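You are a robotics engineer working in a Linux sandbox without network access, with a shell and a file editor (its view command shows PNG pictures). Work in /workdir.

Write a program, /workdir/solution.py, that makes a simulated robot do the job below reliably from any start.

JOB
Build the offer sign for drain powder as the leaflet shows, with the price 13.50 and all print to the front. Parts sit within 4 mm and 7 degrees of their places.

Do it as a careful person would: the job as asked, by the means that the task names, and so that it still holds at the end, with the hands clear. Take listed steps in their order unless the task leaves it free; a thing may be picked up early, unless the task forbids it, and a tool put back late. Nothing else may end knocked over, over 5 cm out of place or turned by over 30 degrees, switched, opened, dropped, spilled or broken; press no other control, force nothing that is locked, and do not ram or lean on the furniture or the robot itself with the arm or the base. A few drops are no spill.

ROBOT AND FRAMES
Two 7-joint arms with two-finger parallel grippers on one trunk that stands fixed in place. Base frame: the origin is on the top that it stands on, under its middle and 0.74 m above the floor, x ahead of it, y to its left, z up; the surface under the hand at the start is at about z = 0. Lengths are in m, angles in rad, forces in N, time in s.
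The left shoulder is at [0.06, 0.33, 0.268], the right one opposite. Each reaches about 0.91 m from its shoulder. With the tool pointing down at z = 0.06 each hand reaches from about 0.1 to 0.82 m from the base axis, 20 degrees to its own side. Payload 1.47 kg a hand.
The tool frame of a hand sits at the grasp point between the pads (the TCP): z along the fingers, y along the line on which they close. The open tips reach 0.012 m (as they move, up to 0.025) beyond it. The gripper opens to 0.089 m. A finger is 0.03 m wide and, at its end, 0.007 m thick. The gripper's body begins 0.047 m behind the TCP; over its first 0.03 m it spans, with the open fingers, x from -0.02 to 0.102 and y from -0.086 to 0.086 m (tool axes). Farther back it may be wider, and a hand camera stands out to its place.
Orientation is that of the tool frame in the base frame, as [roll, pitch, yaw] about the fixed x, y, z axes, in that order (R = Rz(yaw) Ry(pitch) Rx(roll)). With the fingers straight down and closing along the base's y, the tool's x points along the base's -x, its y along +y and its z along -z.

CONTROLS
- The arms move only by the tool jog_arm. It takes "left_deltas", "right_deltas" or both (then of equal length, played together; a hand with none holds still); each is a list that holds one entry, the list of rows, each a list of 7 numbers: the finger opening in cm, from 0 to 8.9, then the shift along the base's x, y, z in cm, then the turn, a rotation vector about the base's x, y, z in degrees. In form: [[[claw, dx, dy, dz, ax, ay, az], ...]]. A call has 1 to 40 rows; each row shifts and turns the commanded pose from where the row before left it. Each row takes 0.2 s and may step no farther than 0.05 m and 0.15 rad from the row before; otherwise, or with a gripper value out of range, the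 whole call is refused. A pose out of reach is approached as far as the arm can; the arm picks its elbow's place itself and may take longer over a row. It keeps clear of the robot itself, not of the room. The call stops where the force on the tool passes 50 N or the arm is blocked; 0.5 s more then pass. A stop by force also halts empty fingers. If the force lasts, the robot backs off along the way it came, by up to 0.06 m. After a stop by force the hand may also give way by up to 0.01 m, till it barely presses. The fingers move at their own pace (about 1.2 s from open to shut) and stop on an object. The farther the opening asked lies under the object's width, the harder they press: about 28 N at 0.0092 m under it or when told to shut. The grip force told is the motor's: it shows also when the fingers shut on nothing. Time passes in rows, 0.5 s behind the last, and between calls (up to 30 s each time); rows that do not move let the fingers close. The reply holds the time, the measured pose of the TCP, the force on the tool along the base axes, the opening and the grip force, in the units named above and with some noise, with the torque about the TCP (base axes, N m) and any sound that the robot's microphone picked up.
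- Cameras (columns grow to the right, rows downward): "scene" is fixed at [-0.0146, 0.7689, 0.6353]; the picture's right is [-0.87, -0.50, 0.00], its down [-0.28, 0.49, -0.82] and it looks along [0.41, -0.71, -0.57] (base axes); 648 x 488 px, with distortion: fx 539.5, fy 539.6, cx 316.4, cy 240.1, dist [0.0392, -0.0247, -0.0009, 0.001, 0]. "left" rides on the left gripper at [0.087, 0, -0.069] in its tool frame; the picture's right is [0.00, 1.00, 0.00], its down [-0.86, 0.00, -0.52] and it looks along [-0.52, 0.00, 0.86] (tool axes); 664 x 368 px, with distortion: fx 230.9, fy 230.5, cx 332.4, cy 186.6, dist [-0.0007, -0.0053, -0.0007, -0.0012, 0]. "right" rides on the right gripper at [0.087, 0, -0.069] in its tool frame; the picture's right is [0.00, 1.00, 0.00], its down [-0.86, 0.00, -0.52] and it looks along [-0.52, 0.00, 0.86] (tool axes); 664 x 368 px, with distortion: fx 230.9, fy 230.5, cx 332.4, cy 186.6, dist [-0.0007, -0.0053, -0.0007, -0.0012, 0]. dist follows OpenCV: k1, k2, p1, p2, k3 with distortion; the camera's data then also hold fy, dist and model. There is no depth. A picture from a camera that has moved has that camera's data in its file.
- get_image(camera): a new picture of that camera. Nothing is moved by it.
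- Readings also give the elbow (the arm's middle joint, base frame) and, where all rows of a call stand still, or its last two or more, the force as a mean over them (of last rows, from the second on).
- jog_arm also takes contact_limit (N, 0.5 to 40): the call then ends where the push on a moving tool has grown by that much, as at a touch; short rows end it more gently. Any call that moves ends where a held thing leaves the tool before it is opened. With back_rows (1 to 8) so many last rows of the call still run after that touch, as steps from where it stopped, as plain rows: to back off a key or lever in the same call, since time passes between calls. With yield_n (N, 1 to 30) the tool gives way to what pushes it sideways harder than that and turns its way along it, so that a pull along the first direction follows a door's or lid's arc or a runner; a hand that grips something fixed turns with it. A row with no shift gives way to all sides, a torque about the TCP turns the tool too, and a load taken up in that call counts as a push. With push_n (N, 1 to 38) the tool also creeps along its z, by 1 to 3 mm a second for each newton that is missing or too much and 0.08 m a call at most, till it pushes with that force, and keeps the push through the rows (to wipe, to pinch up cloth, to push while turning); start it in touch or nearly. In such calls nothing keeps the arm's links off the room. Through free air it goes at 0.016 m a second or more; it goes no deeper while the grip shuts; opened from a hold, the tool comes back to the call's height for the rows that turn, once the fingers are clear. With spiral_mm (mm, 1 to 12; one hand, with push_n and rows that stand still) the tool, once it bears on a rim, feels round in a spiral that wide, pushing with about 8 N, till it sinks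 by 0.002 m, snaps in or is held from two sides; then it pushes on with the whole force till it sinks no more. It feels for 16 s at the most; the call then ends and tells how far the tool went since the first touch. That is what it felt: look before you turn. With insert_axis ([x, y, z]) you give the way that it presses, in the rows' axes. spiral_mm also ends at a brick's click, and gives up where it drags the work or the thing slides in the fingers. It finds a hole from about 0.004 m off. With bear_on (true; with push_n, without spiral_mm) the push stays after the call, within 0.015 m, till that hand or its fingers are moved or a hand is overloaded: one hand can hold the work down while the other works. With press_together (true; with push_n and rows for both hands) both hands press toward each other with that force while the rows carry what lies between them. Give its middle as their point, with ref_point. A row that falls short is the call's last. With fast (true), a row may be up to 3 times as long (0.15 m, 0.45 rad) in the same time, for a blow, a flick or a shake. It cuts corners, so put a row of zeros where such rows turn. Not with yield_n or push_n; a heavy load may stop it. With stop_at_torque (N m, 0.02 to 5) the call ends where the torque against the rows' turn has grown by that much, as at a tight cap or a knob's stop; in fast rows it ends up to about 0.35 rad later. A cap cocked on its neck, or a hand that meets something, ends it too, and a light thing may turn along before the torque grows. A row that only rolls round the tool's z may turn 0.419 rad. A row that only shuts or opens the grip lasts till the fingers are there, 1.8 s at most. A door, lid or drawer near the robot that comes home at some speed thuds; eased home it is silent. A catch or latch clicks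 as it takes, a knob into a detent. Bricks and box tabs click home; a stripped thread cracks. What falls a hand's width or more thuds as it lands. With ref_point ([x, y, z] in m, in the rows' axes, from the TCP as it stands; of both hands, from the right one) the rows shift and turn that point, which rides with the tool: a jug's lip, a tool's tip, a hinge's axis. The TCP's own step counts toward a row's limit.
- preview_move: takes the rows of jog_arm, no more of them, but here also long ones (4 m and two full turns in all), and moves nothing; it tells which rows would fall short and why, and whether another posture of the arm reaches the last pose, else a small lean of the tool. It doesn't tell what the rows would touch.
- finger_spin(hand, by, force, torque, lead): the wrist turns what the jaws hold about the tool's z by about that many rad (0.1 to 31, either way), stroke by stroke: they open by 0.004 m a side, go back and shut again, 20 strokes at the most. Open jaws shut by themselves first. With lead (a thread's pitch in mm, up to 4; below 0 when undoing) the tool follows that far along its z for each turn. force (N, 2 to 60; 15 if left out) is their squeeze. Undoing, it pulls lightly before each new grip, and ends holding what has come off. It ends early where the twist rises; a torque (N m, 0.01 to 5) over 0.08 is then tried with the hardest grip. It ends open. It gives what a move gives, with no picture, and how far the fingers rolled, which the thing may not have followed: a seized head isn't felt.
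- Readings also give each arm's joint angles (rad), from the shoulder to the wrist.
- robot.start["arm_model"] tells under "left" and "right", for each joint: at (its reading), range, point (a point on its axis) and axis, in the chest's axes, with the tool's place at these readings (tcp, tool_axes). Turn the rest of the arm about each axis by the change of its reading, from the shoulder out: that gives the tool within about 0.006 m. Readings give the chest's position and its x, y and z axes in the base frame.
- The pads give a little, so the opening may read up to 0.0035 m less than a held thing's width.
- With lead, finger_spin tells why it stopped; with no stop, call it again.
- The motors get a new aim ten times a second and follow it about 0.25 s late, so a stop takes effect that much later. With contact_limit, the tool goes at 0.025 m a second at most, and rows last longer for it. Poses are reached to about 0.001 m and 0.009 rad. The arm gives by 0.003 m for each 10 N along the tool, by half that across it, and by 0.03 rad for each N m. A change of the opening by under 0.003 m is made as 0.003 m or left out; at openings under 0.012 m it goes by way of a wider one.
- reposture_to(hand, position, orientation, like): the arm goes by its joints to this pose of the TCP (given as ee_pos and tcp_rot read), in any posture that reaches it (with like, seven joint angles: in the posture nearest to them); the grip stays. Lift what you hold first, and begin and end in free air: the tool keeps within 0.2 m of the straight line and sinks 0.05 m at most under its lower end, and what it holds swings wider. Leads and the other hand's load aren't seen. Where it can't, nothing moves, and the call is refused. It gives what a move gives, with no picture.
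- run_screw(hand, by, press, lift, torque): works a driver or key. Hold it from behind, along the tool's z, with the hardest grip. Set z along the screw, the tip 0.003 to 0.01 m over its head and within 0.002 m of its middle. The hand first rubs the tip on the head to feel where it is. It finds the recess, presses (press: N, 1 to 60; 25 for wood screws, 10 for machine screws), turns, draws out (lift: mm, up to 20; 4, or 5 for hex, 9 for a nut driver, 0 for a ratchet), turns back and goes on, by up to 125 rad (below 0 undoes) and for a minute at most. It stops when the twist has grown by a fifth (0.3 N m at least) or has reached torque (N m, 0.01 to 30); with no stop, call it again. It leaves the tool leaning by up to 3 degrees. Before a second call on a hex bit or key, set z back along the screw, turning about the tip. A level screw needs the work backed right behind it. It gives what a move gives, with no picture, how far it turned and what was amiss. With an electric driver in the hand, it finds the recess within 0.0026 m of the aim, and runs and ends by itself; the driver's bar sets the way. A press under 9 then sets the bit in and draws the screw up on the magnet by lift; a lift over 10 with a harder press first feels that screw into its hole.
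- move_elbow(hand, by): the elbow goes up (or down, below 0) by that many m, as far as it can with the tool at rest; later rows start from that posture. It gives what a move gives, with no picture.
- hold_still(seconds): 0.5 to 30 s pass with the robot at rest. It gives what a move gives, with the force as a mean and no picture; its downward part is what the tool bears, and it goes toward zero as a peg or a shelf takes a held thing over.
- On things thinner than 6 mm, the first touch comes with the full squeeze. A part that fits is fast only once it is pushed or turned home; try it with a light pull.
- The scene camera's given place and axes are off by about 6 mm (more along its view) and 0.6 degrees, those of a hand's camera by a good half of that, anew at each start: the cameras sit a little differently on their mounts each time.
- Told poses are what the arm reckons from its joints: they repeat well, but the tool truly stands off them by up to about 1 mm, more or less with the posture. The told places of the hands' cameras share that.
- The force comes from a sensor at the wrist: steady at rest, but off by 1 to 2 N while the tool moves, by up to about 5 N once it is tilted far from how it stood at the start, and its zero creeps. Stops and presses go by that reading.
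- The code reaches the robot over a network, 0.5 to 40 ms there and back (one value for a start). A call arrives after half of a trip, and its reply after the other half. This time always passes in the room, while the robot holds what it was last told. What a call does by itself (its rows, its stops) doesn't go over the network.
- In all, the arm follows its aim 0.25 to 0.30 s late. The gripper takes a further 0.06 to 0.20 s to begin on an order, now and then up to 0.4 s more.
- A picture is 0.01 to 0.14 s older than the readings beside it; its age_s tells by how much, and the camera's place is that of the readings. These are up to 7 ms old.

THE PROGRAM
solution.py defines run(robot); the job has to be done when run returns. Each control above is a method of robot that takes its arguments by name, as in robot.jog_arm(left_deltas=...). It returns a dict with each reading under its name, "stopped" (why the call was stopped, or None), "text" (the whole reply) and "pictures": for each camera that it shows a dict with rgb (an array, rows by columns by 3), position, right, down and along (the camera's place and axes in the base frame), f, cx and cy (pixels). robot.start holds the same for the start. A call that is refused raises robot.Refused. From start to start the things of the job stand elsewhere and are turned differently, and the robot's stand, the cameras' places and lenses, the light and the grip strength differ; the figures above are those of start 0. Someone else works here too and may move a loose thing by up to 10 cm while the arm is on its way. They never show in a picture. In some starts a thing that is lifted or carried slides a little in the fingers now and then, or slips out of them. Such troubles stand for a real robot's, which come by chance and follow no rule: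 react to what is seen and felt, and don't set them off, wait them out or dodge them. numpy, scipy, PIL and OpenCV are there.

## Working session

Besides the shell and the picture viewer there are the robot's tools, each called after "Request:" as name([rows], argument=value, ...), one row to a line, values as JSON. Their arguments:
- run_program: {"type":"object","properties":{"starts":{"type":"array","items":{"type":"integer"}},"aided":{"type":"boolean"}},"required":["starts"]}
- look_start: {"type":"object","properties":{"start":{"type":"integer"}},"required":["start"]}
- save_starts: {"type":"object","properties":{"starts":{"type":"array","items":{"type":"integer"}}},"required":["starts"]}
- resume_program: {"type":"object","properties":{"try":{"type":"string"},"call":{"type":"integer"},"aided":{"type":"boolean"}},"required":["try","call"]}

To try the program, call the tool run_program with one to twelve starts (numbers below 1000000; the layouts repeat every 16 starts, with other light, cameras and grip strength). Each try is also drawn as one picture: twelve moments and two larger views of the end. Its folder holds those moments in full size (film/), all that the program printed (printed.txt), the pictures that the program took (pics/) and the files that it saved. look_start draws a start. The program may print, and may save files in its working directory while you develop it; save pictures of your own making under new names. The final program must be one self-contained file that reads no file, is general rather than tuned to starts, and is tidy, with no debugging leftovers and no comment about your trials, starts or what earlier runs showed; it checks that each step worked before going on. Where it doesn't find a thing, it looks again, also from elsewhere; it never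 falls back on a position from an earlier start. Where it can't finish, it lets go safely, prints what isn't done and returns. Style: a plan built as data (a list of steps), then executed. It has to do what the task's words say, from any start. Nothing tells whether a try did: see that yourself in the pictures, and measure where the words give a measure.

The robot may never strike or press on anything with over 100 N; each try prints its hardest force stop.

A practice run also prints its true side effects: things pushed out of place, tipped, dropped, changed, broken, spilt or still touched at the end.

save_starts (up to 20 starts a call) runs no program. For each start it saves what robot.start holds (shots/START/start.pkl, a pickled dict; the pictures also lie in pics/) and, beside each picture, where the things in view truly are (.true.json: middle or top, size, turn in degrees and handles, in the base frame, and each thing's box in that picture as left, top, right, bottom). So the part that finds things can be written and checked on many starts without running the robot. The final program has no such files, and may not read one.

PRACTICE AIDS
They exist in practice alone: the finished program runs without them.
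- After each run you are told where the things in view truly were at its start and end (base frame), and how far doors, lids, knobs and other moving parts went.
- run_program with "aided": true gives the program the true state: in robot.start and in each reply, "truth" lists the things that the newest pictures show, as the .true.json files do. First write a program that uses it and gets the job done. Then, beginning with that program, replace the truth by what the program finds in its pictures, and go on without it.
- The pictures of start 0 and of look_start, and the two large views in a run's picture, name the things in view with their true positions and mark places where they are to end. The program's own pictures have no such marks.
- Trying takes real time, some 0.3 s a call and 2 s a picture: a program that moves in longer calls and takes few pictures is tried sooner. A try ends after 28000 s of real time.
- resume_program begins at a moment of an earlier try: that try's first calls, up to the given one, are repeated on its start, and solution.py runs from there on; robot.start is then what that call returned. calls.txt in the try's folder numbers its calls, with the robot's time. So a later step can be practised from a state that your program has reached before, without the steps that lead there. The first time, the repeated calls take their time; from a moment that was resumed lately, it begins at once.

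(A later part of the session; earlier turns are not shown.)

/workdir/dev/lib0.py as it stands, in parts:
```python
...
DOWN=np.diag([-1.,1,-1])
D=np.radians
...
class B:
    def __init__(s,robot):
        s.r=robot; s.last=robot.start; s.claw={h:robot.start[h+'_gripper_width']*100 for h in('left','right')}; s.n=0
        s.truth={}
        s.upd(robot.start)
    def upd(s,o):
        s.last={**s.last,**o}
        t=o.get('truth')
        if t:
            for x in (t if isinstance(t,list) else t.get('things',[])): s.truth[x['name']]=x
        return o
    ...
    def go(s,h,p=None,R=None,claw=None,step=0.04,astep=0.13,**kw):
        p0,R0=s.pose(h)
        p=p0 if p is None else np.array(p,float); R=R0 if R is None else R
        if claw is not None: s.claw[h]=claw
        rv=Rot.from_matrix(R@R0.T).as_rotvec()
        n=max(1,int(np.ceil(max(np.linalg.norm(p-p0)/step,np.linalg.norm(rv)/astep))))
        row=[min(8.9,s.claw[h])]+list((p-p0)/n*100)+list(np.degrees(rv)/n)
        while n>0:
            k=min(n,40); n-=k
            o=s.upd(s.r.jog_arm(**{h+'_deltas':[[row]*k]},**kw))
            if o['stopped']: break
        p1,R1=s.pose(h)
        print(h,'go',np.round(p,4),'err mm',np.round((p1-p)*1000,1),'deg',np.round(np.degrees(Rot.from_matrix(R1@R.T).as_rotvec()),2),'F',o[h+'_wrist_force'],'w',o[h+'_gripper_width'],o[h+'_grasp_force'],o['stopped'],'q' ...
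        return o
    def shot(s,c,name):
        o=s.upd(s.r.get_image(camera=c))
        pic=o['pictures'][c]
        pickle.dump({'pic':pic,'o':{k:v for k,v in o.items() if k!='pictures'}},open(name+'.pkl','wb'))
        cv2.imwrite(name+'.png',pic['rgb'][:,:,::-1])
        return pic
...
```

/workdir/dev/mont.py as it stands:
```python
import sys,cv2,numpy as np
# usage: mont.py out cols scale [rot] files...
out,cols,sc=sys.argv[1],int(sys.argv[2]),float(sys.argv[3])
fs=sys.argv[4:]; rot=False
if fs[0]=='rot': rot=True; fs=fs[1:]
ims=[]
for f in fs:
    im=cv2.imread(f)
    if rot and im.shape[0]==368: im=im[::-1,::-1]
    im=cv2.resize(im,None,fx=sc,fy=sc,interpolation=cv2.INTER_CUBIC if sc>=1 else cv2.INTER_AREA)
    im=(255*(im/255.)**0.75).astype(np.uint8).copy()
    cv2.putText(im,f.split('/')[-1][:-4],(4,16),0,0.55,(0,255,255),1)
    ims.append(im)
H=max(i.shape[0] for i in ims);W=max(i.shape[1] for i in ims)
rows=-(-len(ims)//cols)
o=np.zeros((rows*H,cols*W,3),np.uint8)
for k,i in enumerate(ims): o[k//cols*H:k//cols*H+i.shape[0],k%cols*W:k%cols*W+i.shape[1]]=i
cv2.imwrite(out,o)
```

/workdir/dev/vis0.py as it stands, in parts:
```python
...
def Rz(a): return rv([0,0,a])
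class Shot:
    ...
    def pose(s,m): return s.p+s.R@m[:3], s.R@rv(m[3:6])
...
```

View /workdir/a.png

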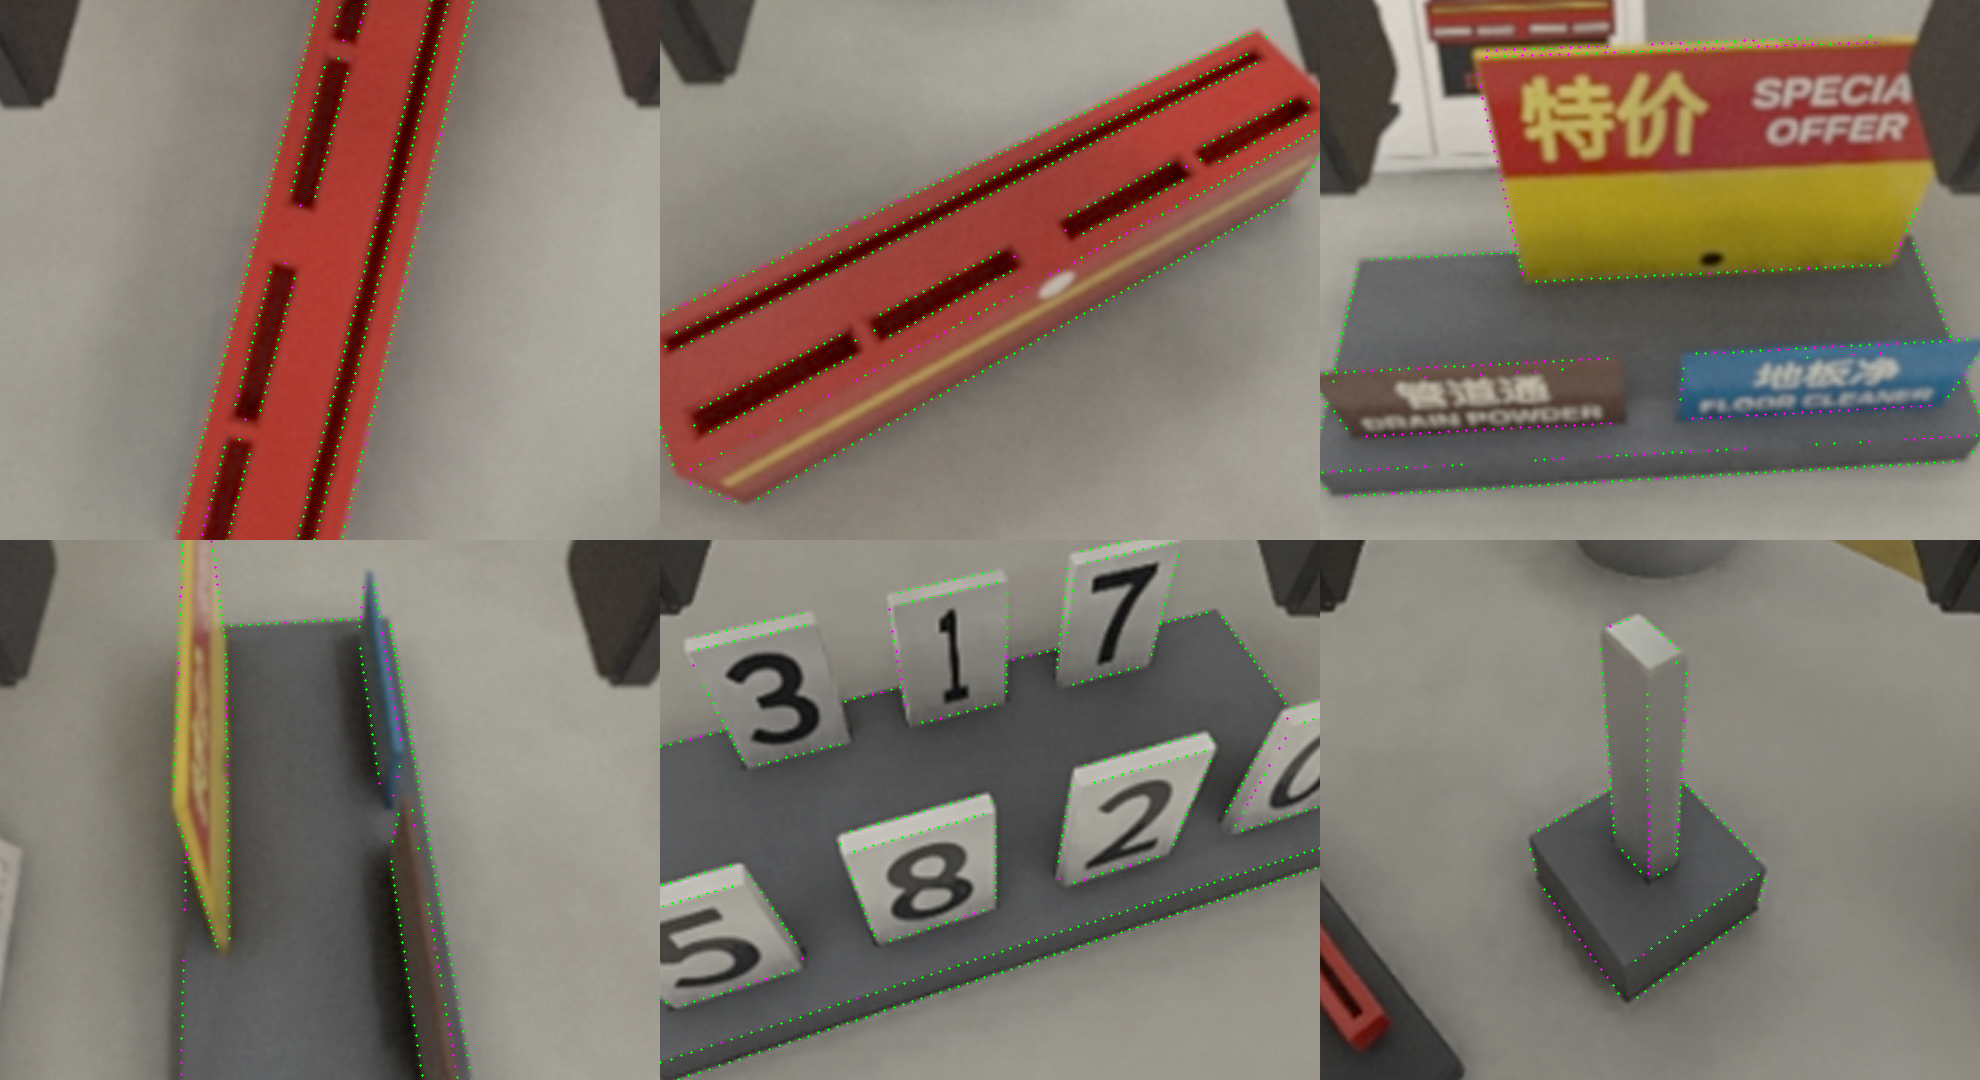

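```bash
cd /workdir
python3 - <<'E' > dev/heads.txt
import json
out=[]
for s in range(16):
    d={}
    for c in ['scene','left','right']:
        for t in json.load(open(f'/workdir/shots/{s}/pics/000_{c}.true.json'))['things']: d[t['name']]=t
    h=d.get('sign head'); p=d['sign post']
    out.append((s,h and h['centre'][:2]+[h['yaw']],p['centre'][:2]+[p['yaw']]))
print(out)
E
python3 - <<'E'
import pickle,numpy as np
for s in (0,3,9): 
    a=pickle.load(open(f'/workdir/shots/{s}/start.pkl','rb'))['arm_model']; print(a['left']['point'][0],a['right']['point'][0],a['right']['range'])
E
cat dev/lib0.py > solution.py; echo "H=$(cat dev/heads.txt)" >> solution.py; cat >> solution.py <<'E'
import time
def run(robot):
    b=B(robot)
    b.go('left',[0.3,0.55,0.3],Rz(D(-90))@DOWN)
    b.go('right',[0.3,-0.3,0.25],Rz(D(-90))@DOWN)
    b.shot('scene','sc')
    def pv(h,p,yaw):
        p0,R0=b.pose(h); t=time.time()
        yaw=(yaw+270)%360-270
        d=(np.array(p)-p0)*100
        o=robot.preview_move(**{h+'_deltas':[[[5,d[0],d[1],d[2]+12,0,0,yaw+90],[5,0,0,-12,0,0,0]]]})
        return '%s %d %s'%(h,yaw,o['text'].replace('hand would fall short','short')[len(h):][:230])
    for s,hd,po in H:
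        if hd:
            for k in(0,180): print(s,'head',hd,pv('right',hd[:2]+[0.03],hd[2]+k))
    b.go('right',[0.3,-0.65,0.25],Rz(D(-90))@DOWN)
    b.go('left',[0.3,0.1,0.25],Rz(D(-90))@DOWN)
    for s,hd,po in H:
        if hd:
            for k in(0,180): print(s,'head',hd,pv('left',hd[:2]+[0.03],hd[2]+k))
E
```

```text
[0.06, 0.33, 0.0] [0.06, -0.33, 0.0] [[-3.05433, 3.05433], [-2.02458, 2.05949], [-3.05433, 3.05433], [-0.05236, 3.15905], [-3.05433, 3.05433], [-1.65806, 3.10669], [-3.05433, 3.05433]]
[0.06, 0.33, 0.0] [0.06, -0.33, 0.0] [[-3.05433, 3.05433], [-2.02458, 2.05949], [-3.05433, 3.05433], [-0.05236, 3.15905], [-3.05433, 3.05433], [-1.65806, 3.10669], [-3.05433, 3.05433]]
[0.06, 0.33, 0.0] [0.06, -0.33, 0.0] [[-3.05433, 3.05433], [-2.02458, 2.05949], [-3.05433, 3.05433], [-0.05236, 3.15905], [-3.05433, 3.05433], [-1.65806, 3.10669], [-3.05433, 3.05433]]
```

Request:
run_program(starts=[1], aided=true)

```text
start 1: the program ran to its end; ended at 15 s after 65 calls; force stops 0; side effects: none; picture: runs/006_start1/film.png
truly, at the start (base frame, m): sign post middle [0.176, 0.213, 0.066], turned -99.0 degrees; figure one tile middle [0.362, 0.418, 0.038], turned -120.0 degrees; figure three tile middle [0.388, 0.465, 0.038], turned -120.0 degrees; figure five tile middle [0.341, 0.523, 0.038], turned -120.0 degrees; figure zero tile middle [0.261, 0.382, 0.038], turned -120.0 degrees; offer card middle [0.417, -0.239, 0.067], turned -107.0 degrees; drain powder card middle [0.375, -0.133, 0.036], turned -107.0 degrees; figure seven tile middle [0.335, 0.371, 0.038], turned -120.0 degrees; figure two tile middle [0.288, 0.429, 0.038], turned -120.0 degrees; figure eight tile middle [0.314, 0.476, 0.038], turned -120.0 degrees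; figure holder middle [0.331, 0.435, 0.009], turned -120.0 degrees; sign base middle [0.32, 0.1, 0.021], turned -90.0 degrees; leaflet middle [0.656, 0.105, 0.133], turned -96.0 degrees; post holder middle [0.176, 0.213, 0.015], turned -99.0 degrees; card holder middle [0.392, -0.2, 0.011], turned -107.0 degrees; floor cleaner card middle [0.341, -0.248, 0.036], turned -107.0 degrees
truly, at the end (base frame, m): sign post middle [0.176, 0.213, 0.066], turned -99.0 degrees; figure one tile middle [0.362, 0.418, 0.038], turned -120.0 degrees; figure three tile middle [0.388, 0.465, 0.038], turned -120.0 degrees; figure five tile middle [0.341, 0.523, 0.038], turned -120.0 degrees; figure zero tile middle [0.261, 0.382, 0.038], turned -120.0 degrees; offer card middle [0.417, -0.239, 0.067], turned -107.0 degrees; drain powder card middle [0.375, -0.133, 0.036], turned -107.0 degrees; sign base middle [0.32, 0.1, 0.021], turned -90.0 degrees; post holder middle [0.176, 0.213, 0.015], turned -99.0 degrees; figure seven tile middle [0.335, 0.371, 0.038], turned -120.0 degrees; leaflet middle [0.656, 0.105, 0.133], turned -96.0 degrees; figure two tile middle [0.288, 0.429, 0.038], turned -120.0 degrees; card holder middle [0.392, -0.2, 0.011], turned -107.0 degrees; floor cleaner card middle [0.341, -0.248, 0.036], turned -107.0 degrees; figure holder middle [0.331, 0.435, 0.009], turned -120.0 degrees; figure eight tile middle [0.314, 0.476, 0.038], turned -120.0 degrees
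by 0.145 m and 0.576 rad; no clear posture reaches the last pose from here)
7 head [0.035, -0.148, 52.0] left 52  short: row 1, 2 (row 1: the arm would meet the robot's body; short by 0.199 m and 1.309 rad; another posture of the arm reaches the last pose)
7 head [0.035, -0.148, 52.0] left -128  short: row 1 (row 1: the arm would meet the other arm; short by 0.009 m and 0.017 rad; another posture of the arm reaches the last pose)
8 head [0.083, -0.141, 11.0] left 11  short: row 1, 2 (row 1: the arm would meet the robot's body; short by 0.135 m and 0.716 rad; another posture of the arm reaches the last pose)
8 head [0.083, -0.141, 11.0] left -169 y row is in reach
9 head [0.149, -0.103, 93.0] left -267 y row is in reach
9 head [0.149, -0.103, 93.0] left -87 y row is in reach
10 head [0.181, -0.197, 105.0] left -255 y row is in reach
10 head [0.181, -0.197, 105.0] left -75 y row is in reach
11 head [0.208, -0.347, 71.0] left 71  short: row 1, 2 (row 1: the arm would meet the robot's body; short by 0.285 m and 1.71 rad; no clear posture reaches the last pose from here; it does with the tool turned by [-0.489, 0.175, 0.0] rad about the base axes)
11 head [0.208, -0.347, 71.0] left -109  short: row 2 (row 2: the arm would meet the other arm; short by 0.119 m and 0.0 rad; no clear posture reaches the last pose from here; it does with the tool turned by [-0.489, 0.175, 0.0] rad about the base axes)
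12 head [0.175, -0.185, 166.0] left -194 y row is in reach
12 head [0.175, -0.185, 166.0] left -14  short: row 1, 2 (row 1: the arm would meet the robot's body; short by 0.097 m and 0.401 rad; another posture of the arm reaches the last pose)
13 head [0.109, -0.514, -10.0] left -10  short: row 1, 2 (row 1: the arm would meet the robot's body; short by 0.324 m and 0.698 rad; no clear posture reaches the last pose from here)
13 head [0.109, -0.514, -10.0] left -190  short: row 1, 2 (row 1: the arm would meet the other arm; short by 0.234 m and 0.628 rad; no clear posture reaches the last pose from here)
14 head [0.494, -0.15, 91.0] left -269 y row is in reach
14 head [0.494, -0.15, 91.0] left -89 y row is in reach
15 head [0.177, -0.307, -66.0] left -66  short: row 1, 2 (row 1: the arm would meet the other arm; short by 0.045 m and 0.052 rad; no clear posture reaches the last pose from here)
15 head [0.177, -0.307, -66.0] left -246  short: row 1, 2 (row 1: the arm would meet the other arm; short by 0.042 m and 0.262 rad; no clear posture reaches the last pose from here)
```

```bash
cd /workdir; grep "right" runs/006_start1/printed.txt | grep head | sed 's/the arm would meet/meets/g; s/no clear posture reaches the last pose from here/NOPOST/; s/another posture of the arm reaches the last pose/OTHER/; s/short: row 1, 2//; s/about the base axes//; s/y row is in reach/OK/'| cut -c1-220
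```

```text
0 head [0.133, -0.136, -63.0] right -63  row is in reach
0 head [0.133, -0.136, -63.0] right -243  row is in reach
2 head [0.092, -0.155, 2.0] right 2  row is in reach
2 head [0.092, -0.155, 2.0] right -178  short: row 2 (row 2: meets the robot's body; short by 0.02 m and 0.0 rad; OTHER)
3 head [0.083, -0.14, 59.0] right 59  row is in reach
3 head [0.083, -0.14, 59.0] right -121  row is in reach
4 head [0.135, -0.16, 100.0] right -260  short: row 2 (row 2: joint 4, 7 at its end (1 is at the shoulder); short by 0.03 m and 0.0 rad; OTHER)
4 head [0.135, -0.16, 100.0] right -80  row is in reach
5 head [0.216, -0.392, -142.0] right -142  short: row 2 (row 2: joint 2, 4 at its end (1 is at the shoulder); short by 0.02 m and 0.0 rad; OTHER)
5 head [0.216, -0.392, -142.0] right 38  short: row 2 (row 2: joint 2, 7 at its end (1 is at the shoulder); short by 0.111 m and 0.0 rad; OTHER)
6 head [0.121, -0.222, 176.0] right -184   (row 1: meets the robot's body; short by 0.012 m and 0.087 rad; NOPOST)
6 head [0.121, -0.222, 176.0] right -4   (row 1: meets the robot's body; short by 0.064 m and 0.436 rad; NOPOST)
7 head [0.035, -0.148, 52.0] right 52  row is in reach
7 head [0.035, -0.148, 52.0] right -128  short: row 2 (row 2: meets the robot's body; short by 0.02 m and 0.0 rad; OTHER)
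8 head [0.083, -0.141, 11.0] right 11  row is in reach
8 head [0.083, -0.141, 11.0] right -169  row is in reach
9 head [0.149, -0.103, 93.0] right -267  row is in reach
9 head [0.149, -0.103, 93.0] right -87  row is in reach
10 head [0.181, -0.197, 105.0] right -255  short: row 2 (row 2: meets the robot's body; short by 0.02 m and 0.0 rad; OTHER)
10 head [0.181, -0.197, 105.0] right -75  row is in reach
11 head [0.208, -0.347, 71.0] right 71   (row 1: joint 2, 7 at its end (1 is at the shoulder); short by 0.013 m and 0.227 rad; NOPOST; it does with the tool turned by [-0.122, 0.227, 0.0] rad )
11 head [0.208, -0.347, 71.0] right -109  short: row 2 (row 2: meets the robot's body; short by 0.109 m and 0.0 rad; NOPOST; it does with the tool turned by [0.087, 0.244, 0.0] rad )
12 head [0.175, -0.185, 166.0] right -194  row is in reach
12 head [0.175, -0.185, 166.0] right -14  row is in reach
13 head [0.109, -0.514, -10.0] right -10   (row 1: meets the robot's body; short by 0.157 m and 0.716 rad; OTHER)
13 head [0.109, -0.514, -10.0] right -190  row is in reach
14 head [0.494, -0.15, 91.0] right -269  row is in reach
14 head [0.494, -0.15, 91.0] right -89  row is in reach
15 head [0.177, -0.307, -66.0] right -66   (row 1: meets the robot's body; short by 0.03 m and 0.07 rad; NOPOST)
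15 head [0.177, -0.307, -66.0] right -246   (row 1: meets the robot's body; short by 0.016 m and 0.279 rad; NOPOST)
```

```bash
cd /workdir; cat dev/lib0.py > solution.py; cat >> solution.py <<'E'
def T(yaw): return Rz(D(yaw))@DOWN
def run(robot):
    b=B(robot)
    def st(h,tag):
        o=b.last; print(tag,o[h+'_ee_pos'],'F',o[h+'_wrist_force'],o[h+'_wrist_torque'],'w',o[h+'_gripper_width'],o[h+'_grasp_force'],o['stopped'],[ (k,v) for k,v in o.items() if 'sound' in k or 'heard' in k])
    def jog(h,rows,**k):
        o=robot.jog_arm(**{h+'_deltas':[rows]},**k); b.last={kk:v for kk,v in b.last.items() if 'sound' not in kk}; b.upd(o); return o
    def exact(h,p,R,**k):
        b.go(h,p,R,**k); b.go(h,p,R)
    def grip(h,w):
        b.claw[h]=w; jog(h,[[w,0,0,0,0,0,0]]); st(h,'grip')
    def pick(h,name,z,open_):
        t=b.truth[name]; c=np.array(t['centre']); R=T(t['yaw'])
        b.go(h,[c[0],c[1],0.25],R,claw=open_); b.go(h,[c[0],c[1],z+0.05],R); b.shot(h,name.replace(' ','_')+'_pre')
        exact(h,[c[0],c[1],z],R); grip(h,0); b.shot(h,name.replace(' ','_')+'_grip')
        jog(h,[[0,0,0,.3,0,0,0]]*3); st(h,'lift'); b.go(h,[c[0],c[1],0.26],R)
    def place(h,name,p,zh,n):
        R=T(-90); b.go(h,[p[0],p[1],0.28],R); exact(h,[p[0],p[1],zh],R); b.shot(h,name+'_hover')
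        for i in range(n):
            o=jog(h,[[0,0,0,-.3,0,0,0]],contact_limit=15); st(h,'down')
            if o['stopped'] or abs(o[h+'_wrist_force'][2])>12: break
        print(o['text'][-300:])
        b.shot(h,name+'_in'); grip(h,2.5); jog(h,[[2.5,0,0,2,0,0,0]]*4); b.shot(h,name+'_after'); print(b.truth.get(name.replace('_',' ')))
    h='right'
    for i in range(4): jog(h,[[8.9,0.1,0,0,0,0,0]]); st(h,'step1mm')
    for i in range(2): jog(h,[[8.9,0,0,0,0,0,0]]*2); st(h,'still')
    for i in range(3): jog(h,[[8.9,0,-.02,0,0,0,0]]); st(h,'step.2mm')
    B0=np.array(b.truth['sign base']['centre'])
    pick('right','drain powder card',0.058,2.5)
    place('right','drain_powder_card',B0+[-.04,0,0],0.058+0.0145+0.004,8)
    b.go('right',[0.3,-0.3,0.3])
    pick('left','sign post',0.115,3.5)
    place('left','sign_post',B0+[.012,0,0],0.115+0.036+0.004,14)
    b.go('left',[0.3,0.0,0.3]);b.go('left',[0.3,0.3,0.3])
    t=b.truth['sign head']; t['yaw']-=180
    pick('right','sign head',0.035,6)
    R=T(-267); b.go('right',[0.3,-0.15,0.26],T(-170))
    p=B0+[.012,0,0]; b.go(h,[p[0],p[1],0.26],T(-270)); exact(h,[p[0],p[1],0.134+0.035+0.005],T(-270)); b.shot(h,'head_hover')
    for i in range(14):
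        o=jog(h,[[0,0,0,-.3,0,0,0]],contact_limit=15); st(h,'down')
        if o['stopped'] or abs(o[h+'_wrist_force'][2])>12: break
    b.shot(h,'head_in'); grip(h,6); jog(h,[[6,0,0,2,0,0,0]]*4); b.shot(h,'head_after'); print(b.truth['sign head'])
    b.go('right',[0.3,-0.3,0.3],T(-150))
    H=np.array(b.truth['sign head']['centre']); top=H[2]+0.02
    for name,y in(('one',.0626),('three',.024),('five',-.024),('zero',-.0626)):
        pick('left','figure %s tile'%name,0.068,2.5)
        place('left','figure_%s_tile'%name,p+[-.0092,y,0],top+0.063+0.004,9)
    b.go('left',[0.3,0.35,0.3])
    b.go('right',None,T(-90))
    pick('right','offer card',0.122,2.5); b.go('right',np.r_[b.pose('right')[0][:2],0.36])
    R=T(-90); q=p+[.0096,0,0]; b.go(h,[q[0],q[1],0.36],R); exact(h,[q[0],q[1],top+.118+.004],R); b.shot(h,'offer_hover')
    for i in range(11):
        o=jog(h,[[0,0,0,-.3,0,0,0]],contact_limit=15); st(h,'down')
        if o['stopped'] or abs(o[h+'_wrist_force'][2])>12: break
    grip(h,2.5); jog(h,[[2.5,0,0,2,0,0,0]]*4); b.shot(h,'offer_after'); b.shot('scene','end')
    for k,v in b.truth.items(): print(v)
E
sed -i "s/        print(h,'go'.*/        e=np.linalg.norm(p1-p)\n        if e>.002 or o['stopped']: print(h,'go',np.round(p,4),'err mm',np.round((p1-p)*1000,1),o['stopped'])/" solution.py
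```

```text
(no output)
```

Request:
run_program(starts=[9], aided=true)

```text
start 9: the program ran to its end; ended at 217 s after 230 calls; force stops 0; side effects: none; picture: runs/007_start9/film.png
truly, at the start (base frame, m): sign post middle [0.155, 0.059, 0.066], turned -72.0 degrees; sign head middle [0.149, -0.103, 0.02], turned 93.0 degrees; figure one tile middle [0.353, 0.316, 0.038], turned -103.0 degrees; figure three tile middle [0.365, 0.368, 0.038], turned -103.0 degrees; figure five tile middle [0.303, 0.411, 0.038], turned -103.0 degrees; figure zero tile middle [0.266, 0.253, 0.038], turned -103.0 degrees; offer card middle [0.463, -0.264, 0.067], turned -86.0 degrees; drain powder card middle [0.388, -0.179, 0.036], turned -86.0 degrees; figure seven tile middle [0.34, 0.263, 0.038], turned -103.0 degrees; sign base middle [0.32, 0.0, 0.021], turned -90.0 degrees; figure two tile middle [0.278, 0.306, 0.038], turned -103.0 degrees; figure eight tile middle [0.291, 0.358, 0.038], turned -103.0 degrees; figure holder middle [0.319, 0.324, 0.009], turned -103.0 degrees; card holder middle [0.427, -0.237, 0.011], turned -86.0 degrees; floor cleaner card middle [0.396, -0.299, 0.036], turned -86.0 degrees; leaflet middle [0.646, 0.114, 0.133], turned -91.0 degrees
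truly, at the end (base frame, m): sign post middle [0.332, 0.0, 0.074], turned -90.0 degrees; sign head middle [0.332, 0.0, 0.134], turned -90.0 degrees; figure one tile middle [0.353, 0.316, 0.038], turned -103.0 degrees; figure three tile middle [0.365, 0.368, 0.038], turned -103.0 degrees; figure five tile middle [0.303, 0.411, 0.038], turned -103.0 degrees; figure zero tile middle [0.266, 0.253, 0.038], turned -103.0 degrees; offer card middle [0.343, 0.0, 0.2], turned -90.0 degrees; drain powder card middle [0.28, 0.0, 0.04], turned -90.0 degrees; figure eight tile middle [0.291, 0.358, 0.038], turned -103.0 degrees; figure two tile middle [0.278, 0.306, 0.038], turned -103.0 degrees; figure seven tile middle [0.34, 0.263, 0.038], turned -103.0 degrees; figure holder middle [0.319, 0.324, 0.009], turned -103.0 degrees; sign base middle [0.32, 0.0, 0.021], turned -90.0 degrees; post holder middle [0.155, 0.059, 0.015], turned -72.0 degrees; leaflet middle [0.646, 0.114, 0.133], turned -91.0 degrees; card holder middle [0.427, -0.236, 0.011], turned -86.0 degrees
.2566] F [0.0, 0.1, -0.3] [-0.01, 0.0, 0.0] w 0.0248 0.1 None []
{'name': 'sign post', 'centre': [0.332, 0.0, 0.074], 'size': [0.02, 0.012, 0.12], 'yaw': -90.0, 'tilt': 0, 'foot_top_z': [0.014, 0.134]}
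{'name': 'sign head', 'centre': [0.332, 0.0, 0.134], 'size': [0.172, 0.034, 0.04], 'yaw': -90.0, 'tilt': 0, 'foot_top_z': [0.114, 0.154]}
{'name': 'figure one tile', 'centre': [0.353, 0.316, 0.038], 'size': [0.034, 0.005, 0.066], 'yaw': -103.0, 'tilt': 0, 'foot_top_z': [0.005, 0.071]}
{'name': 'figure three tile', 'centre': [0.365, 0.368, 0.038], 'size': [0.034, 0.005, 0.066], 'yaw': -103.0, 'tilt': 0, 'foot_top_z': [0.005, 0.071]}
{'name': 'figure five tile', 'centre': [0.303, 0.411, 0.038], 'size': [0.034, 0.005, 0.066], 'yaw': -103.0, 'tilt': 0, 'foot_top_z': [0.005, 0.071]}
{'name': 'figure zero tile', 'centre': [0.266, 0.253, 0.038], 'size': [0.034, 0.005, 0.066], 'yaw': -103.0, 'tilt': 0, 'foot_top_z': [0.005, 0.071]}
{'name': 'offer card', 'centre': [0.343, 0.0, 0.2], 'size': [0.16, 0.003, 0.125], 'yaw': -90.0, 'tilt': 1, 'foot_top_z': [0.138, 0.263]}
{'name': 'drain powder card', 'centre': [0.28, 0.0, 0.04], 'size': [0.1, 0.003, 0.052], 'yaw': -90.0, 'tilt': 0, 'foot_top_z': [0.014, 0.066]}
{'name': 'figure seven tile', 'centre': [0.34, 0.263, 0.038], 'size': [0.034, 0.005, 0.066], 'yaw': -103.0, 'tilt': 0, 'foot_top_z': [0.005, 0.071]}
{'name': 'sign base', 'centre': [0.32, 0.0, 0.021], 'size': [0.16, 0.11, 0.042], 'yaw': -90.0, 'tilt': 0, 'foot_top_z': [0.0, 0.042]}
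{'name': 'figure two tile', 'centre': [0.278, 0.306, 0.038], 'size': [0.034, 0.005, 0.066], 'yaw': -103.0, 'tilt': 0, 'foot_top_z': [0.005, 0.071]}
{'name': 'figure eight tile', 'centre': [0.291, 0.358, 0.038], 'size': [0.034, 0.005, 0.066], 'yaw': -103.0, 'tilt': 0, 'foot_top_z': [0.005, 0.071]}
{'name': 'figure holder', 'centre': [0.319, 0.324, 0.009], 'size': [0.215, 0.1, 0.018], 'yaw': -103.0, 'tilt': 0, 'foot_top_z': [0.0, 0.018]}
{'name': 'card holder', 'centre': [0.427, -0.236, 0.011], 'size': [0.245, 0.1, 0.022], 'yaw': -86.0, 'tilt': 0, 'foot_top_z': [0.0, 0.022]}
{'name': 'floor cleaner card', 'centre': [0.396, -0.299, 0.036], 'size': [0.1, 0.003, 0.052], 'yaw': -86.0, 'tilt': 0, 'foot_top_z': [0.01, 0.062]}
{'name': 'leaflet', 'centre': [0.646, 0.114, 0.133], 'size': [0.42, 0.193, 0.265], 'yaw': -91.0, 'tilt': 0, 'foot_top_z': [0.0, 0.265]}
{'name': 'post holder', 'centre': [0.155, 0.059, 0.015], 'size': [0.06, 0.06, 0.03], 'yaw': -72.0, 'tilt': 0, 'foot_top_z': [0.0, 0.03]}
```

```bash
cd /workdir; grep -v "^{" runs/007_start9/printed.txt | grep -E "^(step|still|grip|lift|down|left go|right go)" | sed 's/None//; s/, / /g' | cut -c1-150 | awk '!/^down/{print;c=0;next} {c++; split($0,a,"F "); print $1,$4,a[2]}' | awk '/^down/{ if ($0 ~ /-?0\.[0-9]\] \[/ && length($0)<75) next} {print}' | head -70; ls runs/007_start9
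```

```text
step1mm [0.3896 -0.0459 0.3002] F [0.2 0.0 0.0] [0.0 0.03 0.0] w 0.0888 0.0  []
step1mm [0.3908 -0.0457 0.3003] F [0.0 0.0 0.0] [0.0 0.0 0.0] w 0.0888 0.1  []
step1mm [0.3919 -0.0464 0.3001] F [0.1 -0.1 -0.1] [0.01 0.02 0.0] w 0.0888 0.0  []
step1mm [0.393 -0.0462 0.3001] F [-0.1 0.0 0.0] [0.0 -0.01 0.0] w 0.0888 0.0  []
still [0.3929 -0.0462 0.3001] F [0.0 -0.1 0.0] [0.0 0.01 0.0] w 0.0888 0.1  []
still [0.3929 -0.0461 0.3001] F [0.1 0.0 0.1] [0.0 0.01 -0.01] w 0.0888 0.1  []
step.2mm [0.3929 -0.0462 0.3001] F [0.1 0.0 0.0] [0.0 0.01 -0.01] w 0.0888 0.0  []
step.2mm [0.3929 -0.0461 0.3001] F [-0.1 -0.1 0.1] [0.01 0.0 0.0] w 0.0888 0.1  []
step.2mm [0.3929 -0.0462 0.3001] F [0.0 0.0 0.1] [-0.01 0.0 -0.01] w 0.0888 0.1  []
grip [0.388 -0.179 0.0573] F [-2.5 0.0 0.3] [0.02 0.09 -0.05] w 0.0028 24.1  []
lift [0.3878 -0.1791 0.0671] F [-0.5 0.1 -0.2] [0.0 0.03 -0.03] w 0.0028 24.3  []
down 0.0701] [-1.4 -1.9 3.7] [0.01 0.09 -0.04] w 0.0028 23.8  []
down 0.0613] [-4.2 -6.1 13.3] [0.18 0.12 0.0] w 0.0028 23.6  []
grip [0.2801 0.0003 0.0613] F [-0.1 -0.2 0.2] [0.03 -0.02 0.0] w 0.0248 0.0  []
grip [0.1546 0.0587 0.1163] F [0.0 0.0 0.1] [-0.05 0.01 0.0] w 0.012 26.7  []
lift [0.1547 0.0589 0.1253] F [0.0 0.2 -0.3] [-0.03 0.0 -0.01] w 0.012 27.0  []
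down 0.1245] [-0.9 1.6 6.0] [0.13 0.04 0.0] w 0.012 27.0  []
down 0.1244] [-1.1 2.3 11.9] [0.12 0.07 0.0] w 0.012 26.7  []
down 0.1244] [-1.8 4.5 17.7] [0.21 0.06 0.02] w 0.012 27.0  []
grip [0.332 -0.0006 0.1243] F [-0.1 0.2 -0.1] [-0.03 -0.02 0.0] w 0.0248 0.0  []
grip [0.1495 -0.1026 0.0351] F [-0.1 -0.6 1.1] [-0.15 0.07 -0.03] w 0.034 27.1  []
lift [0.149 -0.1028 0.0449] F [0.1 0.0 -0.9] [0.01 0.02 0.0] w 0.034 26.6  []
down 0.1712] [0.0 -0.2 -1.0] [0.03 0.0 0.0] w 0.034 26.5  []
down 0.1491] [-0.1 -0.1 2.8] [0.08 0.03 0.0] w 0.034 26.6  []
down 0.149] [-0.3 -1.0 8.4] [-0.09 0.06 0.0] w 0.034 27.0  []
down 0.1489] [-2.3 -2.2 15.4] [-0.19 0.2 0.01] w 0.034 26.9  []
grip [0.3336 0.0006 0.1491] F [0.0 -0.1 0.1] [0.02 0.0 0.0] w 0.0596 0.1  []
left go [0.353 0.316 0.25 ] err mm [-25.4  -7.6  24.2] 
left go [0.353 0.316 0.118] err mm [-25.3  -7.8 155.3] 
left go [0.353 0.316 0.068] err mm [-25.3  -7.8 205.3] 
left go [0.353 0.316 0.068] err mm [-25.3  -7.8 205.3] 
grip [0.3277 0.3082 0.2733] F [0.0 0.0 0.0] [-0.01 0.0 0.0] w 0.0 22.6  []
lift [0.3277 0.3082 0.2826] F [0.0 -0.2 0.0] [0.02 0.0 0.0] w 0.0 21.9  []
left go [0.353 0.316 0.26 ] err mm [-24.4  -7.6  21.3] 
grip [0.3238 0.0623 0.1935] F [0.2 -0.1 0.3] [0.01 0.03 -0.01] w 0.0248 0.1  []
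left go [0.365 0.368 0.25 ] err mm [ -18.  -123.9   10.2] 
left go [0.365 0.368 0.118] err mm [ -18.5 -122.9  142. ] 
left go [0.365 0.368 0.068] err mm [ -18.3 -121.9  191.2] 
left go [0.365 0.368 0.068] err mm [ -19.  -121.1  190.4] 
grip [0.346 0.2469 0.2584] F [0.2 0.1 0.0] [-0.01 0.02 0.01] w 0.0 21.8  []
lift [0.3455 0.2471 0.2675] F [0.2 -0.1 -0.2] [0.03 0.04 0.0] w 0.0 22.0  []
left go [0.365 0.368 0.26 ] err mm [ -17. -109.    7.] 
grip [0.3224 0.0242 0.1942] F [0.1 0.1 -0.1] [-0.01 0.01 0.01] w 0.0248 0.1  []
left go [0.303 0.411 0.25 ] err mm [   6.5 -126.8    8.9] 
left go [0.303 0.411 0.118] err mm [   6.2 -125.9  141. ] 
left go [0.303 0.411 0.068] err mm [   4.8 -125.1  189.8] 
left go [0.303 0.411 0.068] err mm [   4.7 -124.2  189.8] 
grip [0.3077 0.2867 0.2573] F [0.2 -0.2 0.1] [0.02 0.02 0.0] w 0.0 21.9  []
lift [0.3078 0.2867 0.2661] F [0.1 -0.2 -0.1] [0.03 0.01 0.0] w 0.0 21.9  []
left go [0.303 0.411 0.26 ] err mm [   3.3 -101.1    6.5] 
grip [0.3229 -0.0241 0.1941] F [0.0 -0.1 0.2] [0.01 0.0 0.0] w 0.0248 0.1  []
left go [0.266 0.253 0.118] err mm [ -0.3  -1.4 117.8] 
left go [0.266 0.253 0.068] err mm [ -1.2  -1.8 165.9] 
left go [0.266 0.253 0.068] err mm [ -0.8  -2.8 163.8] 
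grip [0.2651 0.2511 0.2319] F [0.2 0.0 0.2] [-0.01 0.02 0.0] w 0.0 21.8  []
lift [0.2652 0.2512 0.2409] F [0.0 -0.2 -0.2] [0.02 0.0 -0.01] w 0.0 22.1  []
grip [0.3236 -0.0626 0.1939] F [0.1 -0.2 0.0] [0.02 0.02 0.0] w 0.0248 0.1  []
grip [0.4641 -0.2647 0.1228] F [-1.0 0.0 0.4] [-0.11 0.17 -0.17] w 0.0032 23.9  []
lift [0.464 -0.2644 0.1318] F [-0.4 -0.1 -0.3] [0.03 0.12 -0.12] w 0.0032 23.8  []
down 0.2568] [0.3 -0.1 2.5] [0.0 0.0 0.0] w 0.0028 24.1  []
down 0.2565] [0.6 -0.6 6.2] [-0.09 -0.01 0.0] w 0.0028 23.4  []
down 0.2562] [0.3 -1.6 15.8] [-0.25 0.14 0.02] w 0.0028 23.6  []
grip [0.3438 0.0013 0.2566] F [0.0 0.1 -0.3] [-0.01 0.0 0.0] w 0.0248 0.1  []
calls.txt
drain_powder_card_after.pkl
drain_powder_card_after.png
drain_powder_card_grip.pkl
drain_powder_card_grip.png
drain_powder_card_hover.pkl
drain_powder_card_hover.png
drain_powder_card_in.pkl
drain_powder_card_in.png
drain_powder_card_pre.pkl
drain_powder_card_pre.png
end.pkl
end.png
figure_five_tile_after.pkl
figure_five_tile_after.png
figure_five_tile_grip.pkl
figure_five_tile_grip.png
figure_five_tile_hover.pkl
figure_five_tile_hover.png
figure_five_tile_in.pkl
figure_five_tile_in.png
figure_five_tile_pre.pkl
figure_five_tile_pre.png
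figure_one_tile_after.pkl
figure_one_tile_after.png
figure_one_tile_grip.pkl
figure_one_tile_grip.png
figure_one_tile_hover.pkl
figure_one_tile_hover.png
figure_one_tile_in.pkl
figure_one_tile_in.png
figure_one_tile_pre.pkl
figure_one_tile_pre.png
figure_three_tile_after.pkl
figure_three_tile_after.png
figure_three_tile_grip.pkl
figure_three_tile_grip.png
figure_three_tile_hover.pkl
figure_three_tile_hover.png
figure_three_tile_in.pkl
figure_three_tile_in.png
figure_three_tile_pre.pkl
figure_three_tile_pre.png
figure_zero_tile_after.pkl
figure_zero_tile_after.png
figure_zero_tile_grip.pkl
figure_zero_tile_grip.png
figure_zero_tile_hover.pkl
figure_zero_tile_hover.png
figure_zero_tile_in.pkl
figure_zero_tile_in.png
figure_zero_tile_pre.pkl
figure_zero_tile_pre.png
film
film.png
head_after.pkl
head_after.png
head_hover.pkl
head_hover.png
head_in.pkl
head_in.png
offer_after.pkl
offer_after.png
offer_card_grip.pkl
offer_card_grip.png
offer_card_pre.pkl
offer_card_pre.png
offer_hover.pkl
offer_hover.png
pics
printed.txt
sign_head_grip.pkl
sign_head_grip.png
sign_head_pre.pkl
sign_head_pre.png
sign_post_after.pkl
sign_post_after.png
sign_post_grip.pkl
sign_post_grip.png
sign_post_hover.pkl
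sign_post_hover.png
sign_post_in.pkl
sign_post_in.png
sign_post_pre.pkl
sign_post_pre.png
solution.py
```

```bash
cd /workdir/runs/007_start9; grep -n -A1 "left_joint\|short\|blocked" printed.txt | cut -c1-200 | head -12; python3 - <<'E'
import pickle
o=pickle.load(open('figure_one_tile_pre.pkl','rb'))['o']; print({k:v for k,v in o.items() if k!='truth'})
E
tail -c 2500 printed.txt | head -c 10; grep -B8 "^grip \[0.3238" printed.txt | cut -c1-200; ls pics | head -3; python3 ../../dev/mont.py /workdir/a.png 3 1 rot drain_powder_card_{pre,grip,hover}.png sign_post_{grip,hover,after}.png sign_head_grip.png head_{hover,after}.png offer_card_grip.png offer_{hover,after}.png figure_one_tile_pre.png figure_one_tile_hover.png figure_zero_tile_hover.png
```

```text
{'stopped': None, 'text': 'taken', 'taken': ''}
.2566] F [down [0.3235, 0.0623, 0.1972] F [0.2, -0.1, 0.3] [0.01, 0.03, 0.0] w 0.0 21.8 None []
down [0.3237, 0.0623, 0.1934] F [0.0, 0.1, 0.2] [-0.02, 0.0, 0.0] w 0.0 22.2 None []
right_grasp_force: 0.0
right_joint angles: [-0.009, -0.848, 0.091, 2.51, 0.068, 1.475, -0.475]
right_elbow: [-0.125, -0.3241, 0.5009]
left joints allow a turn about the tool's z of: [0.175, -6.283]
chest position: [-0.0001, 0.0, 0.2678]
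chest axes: [[1.0, 0.0, 0.0], [0.0, 1.0, 0.0], [0.0, 0.0, 1.0]]
grip [0.3238, 0.0623, 0.1935] F [0.2, -0.1, 0.3] [0.01, 0.03, -0.01] w 0.0248 0.1 None []
000_left.json
000_left.png
000_right.json
```

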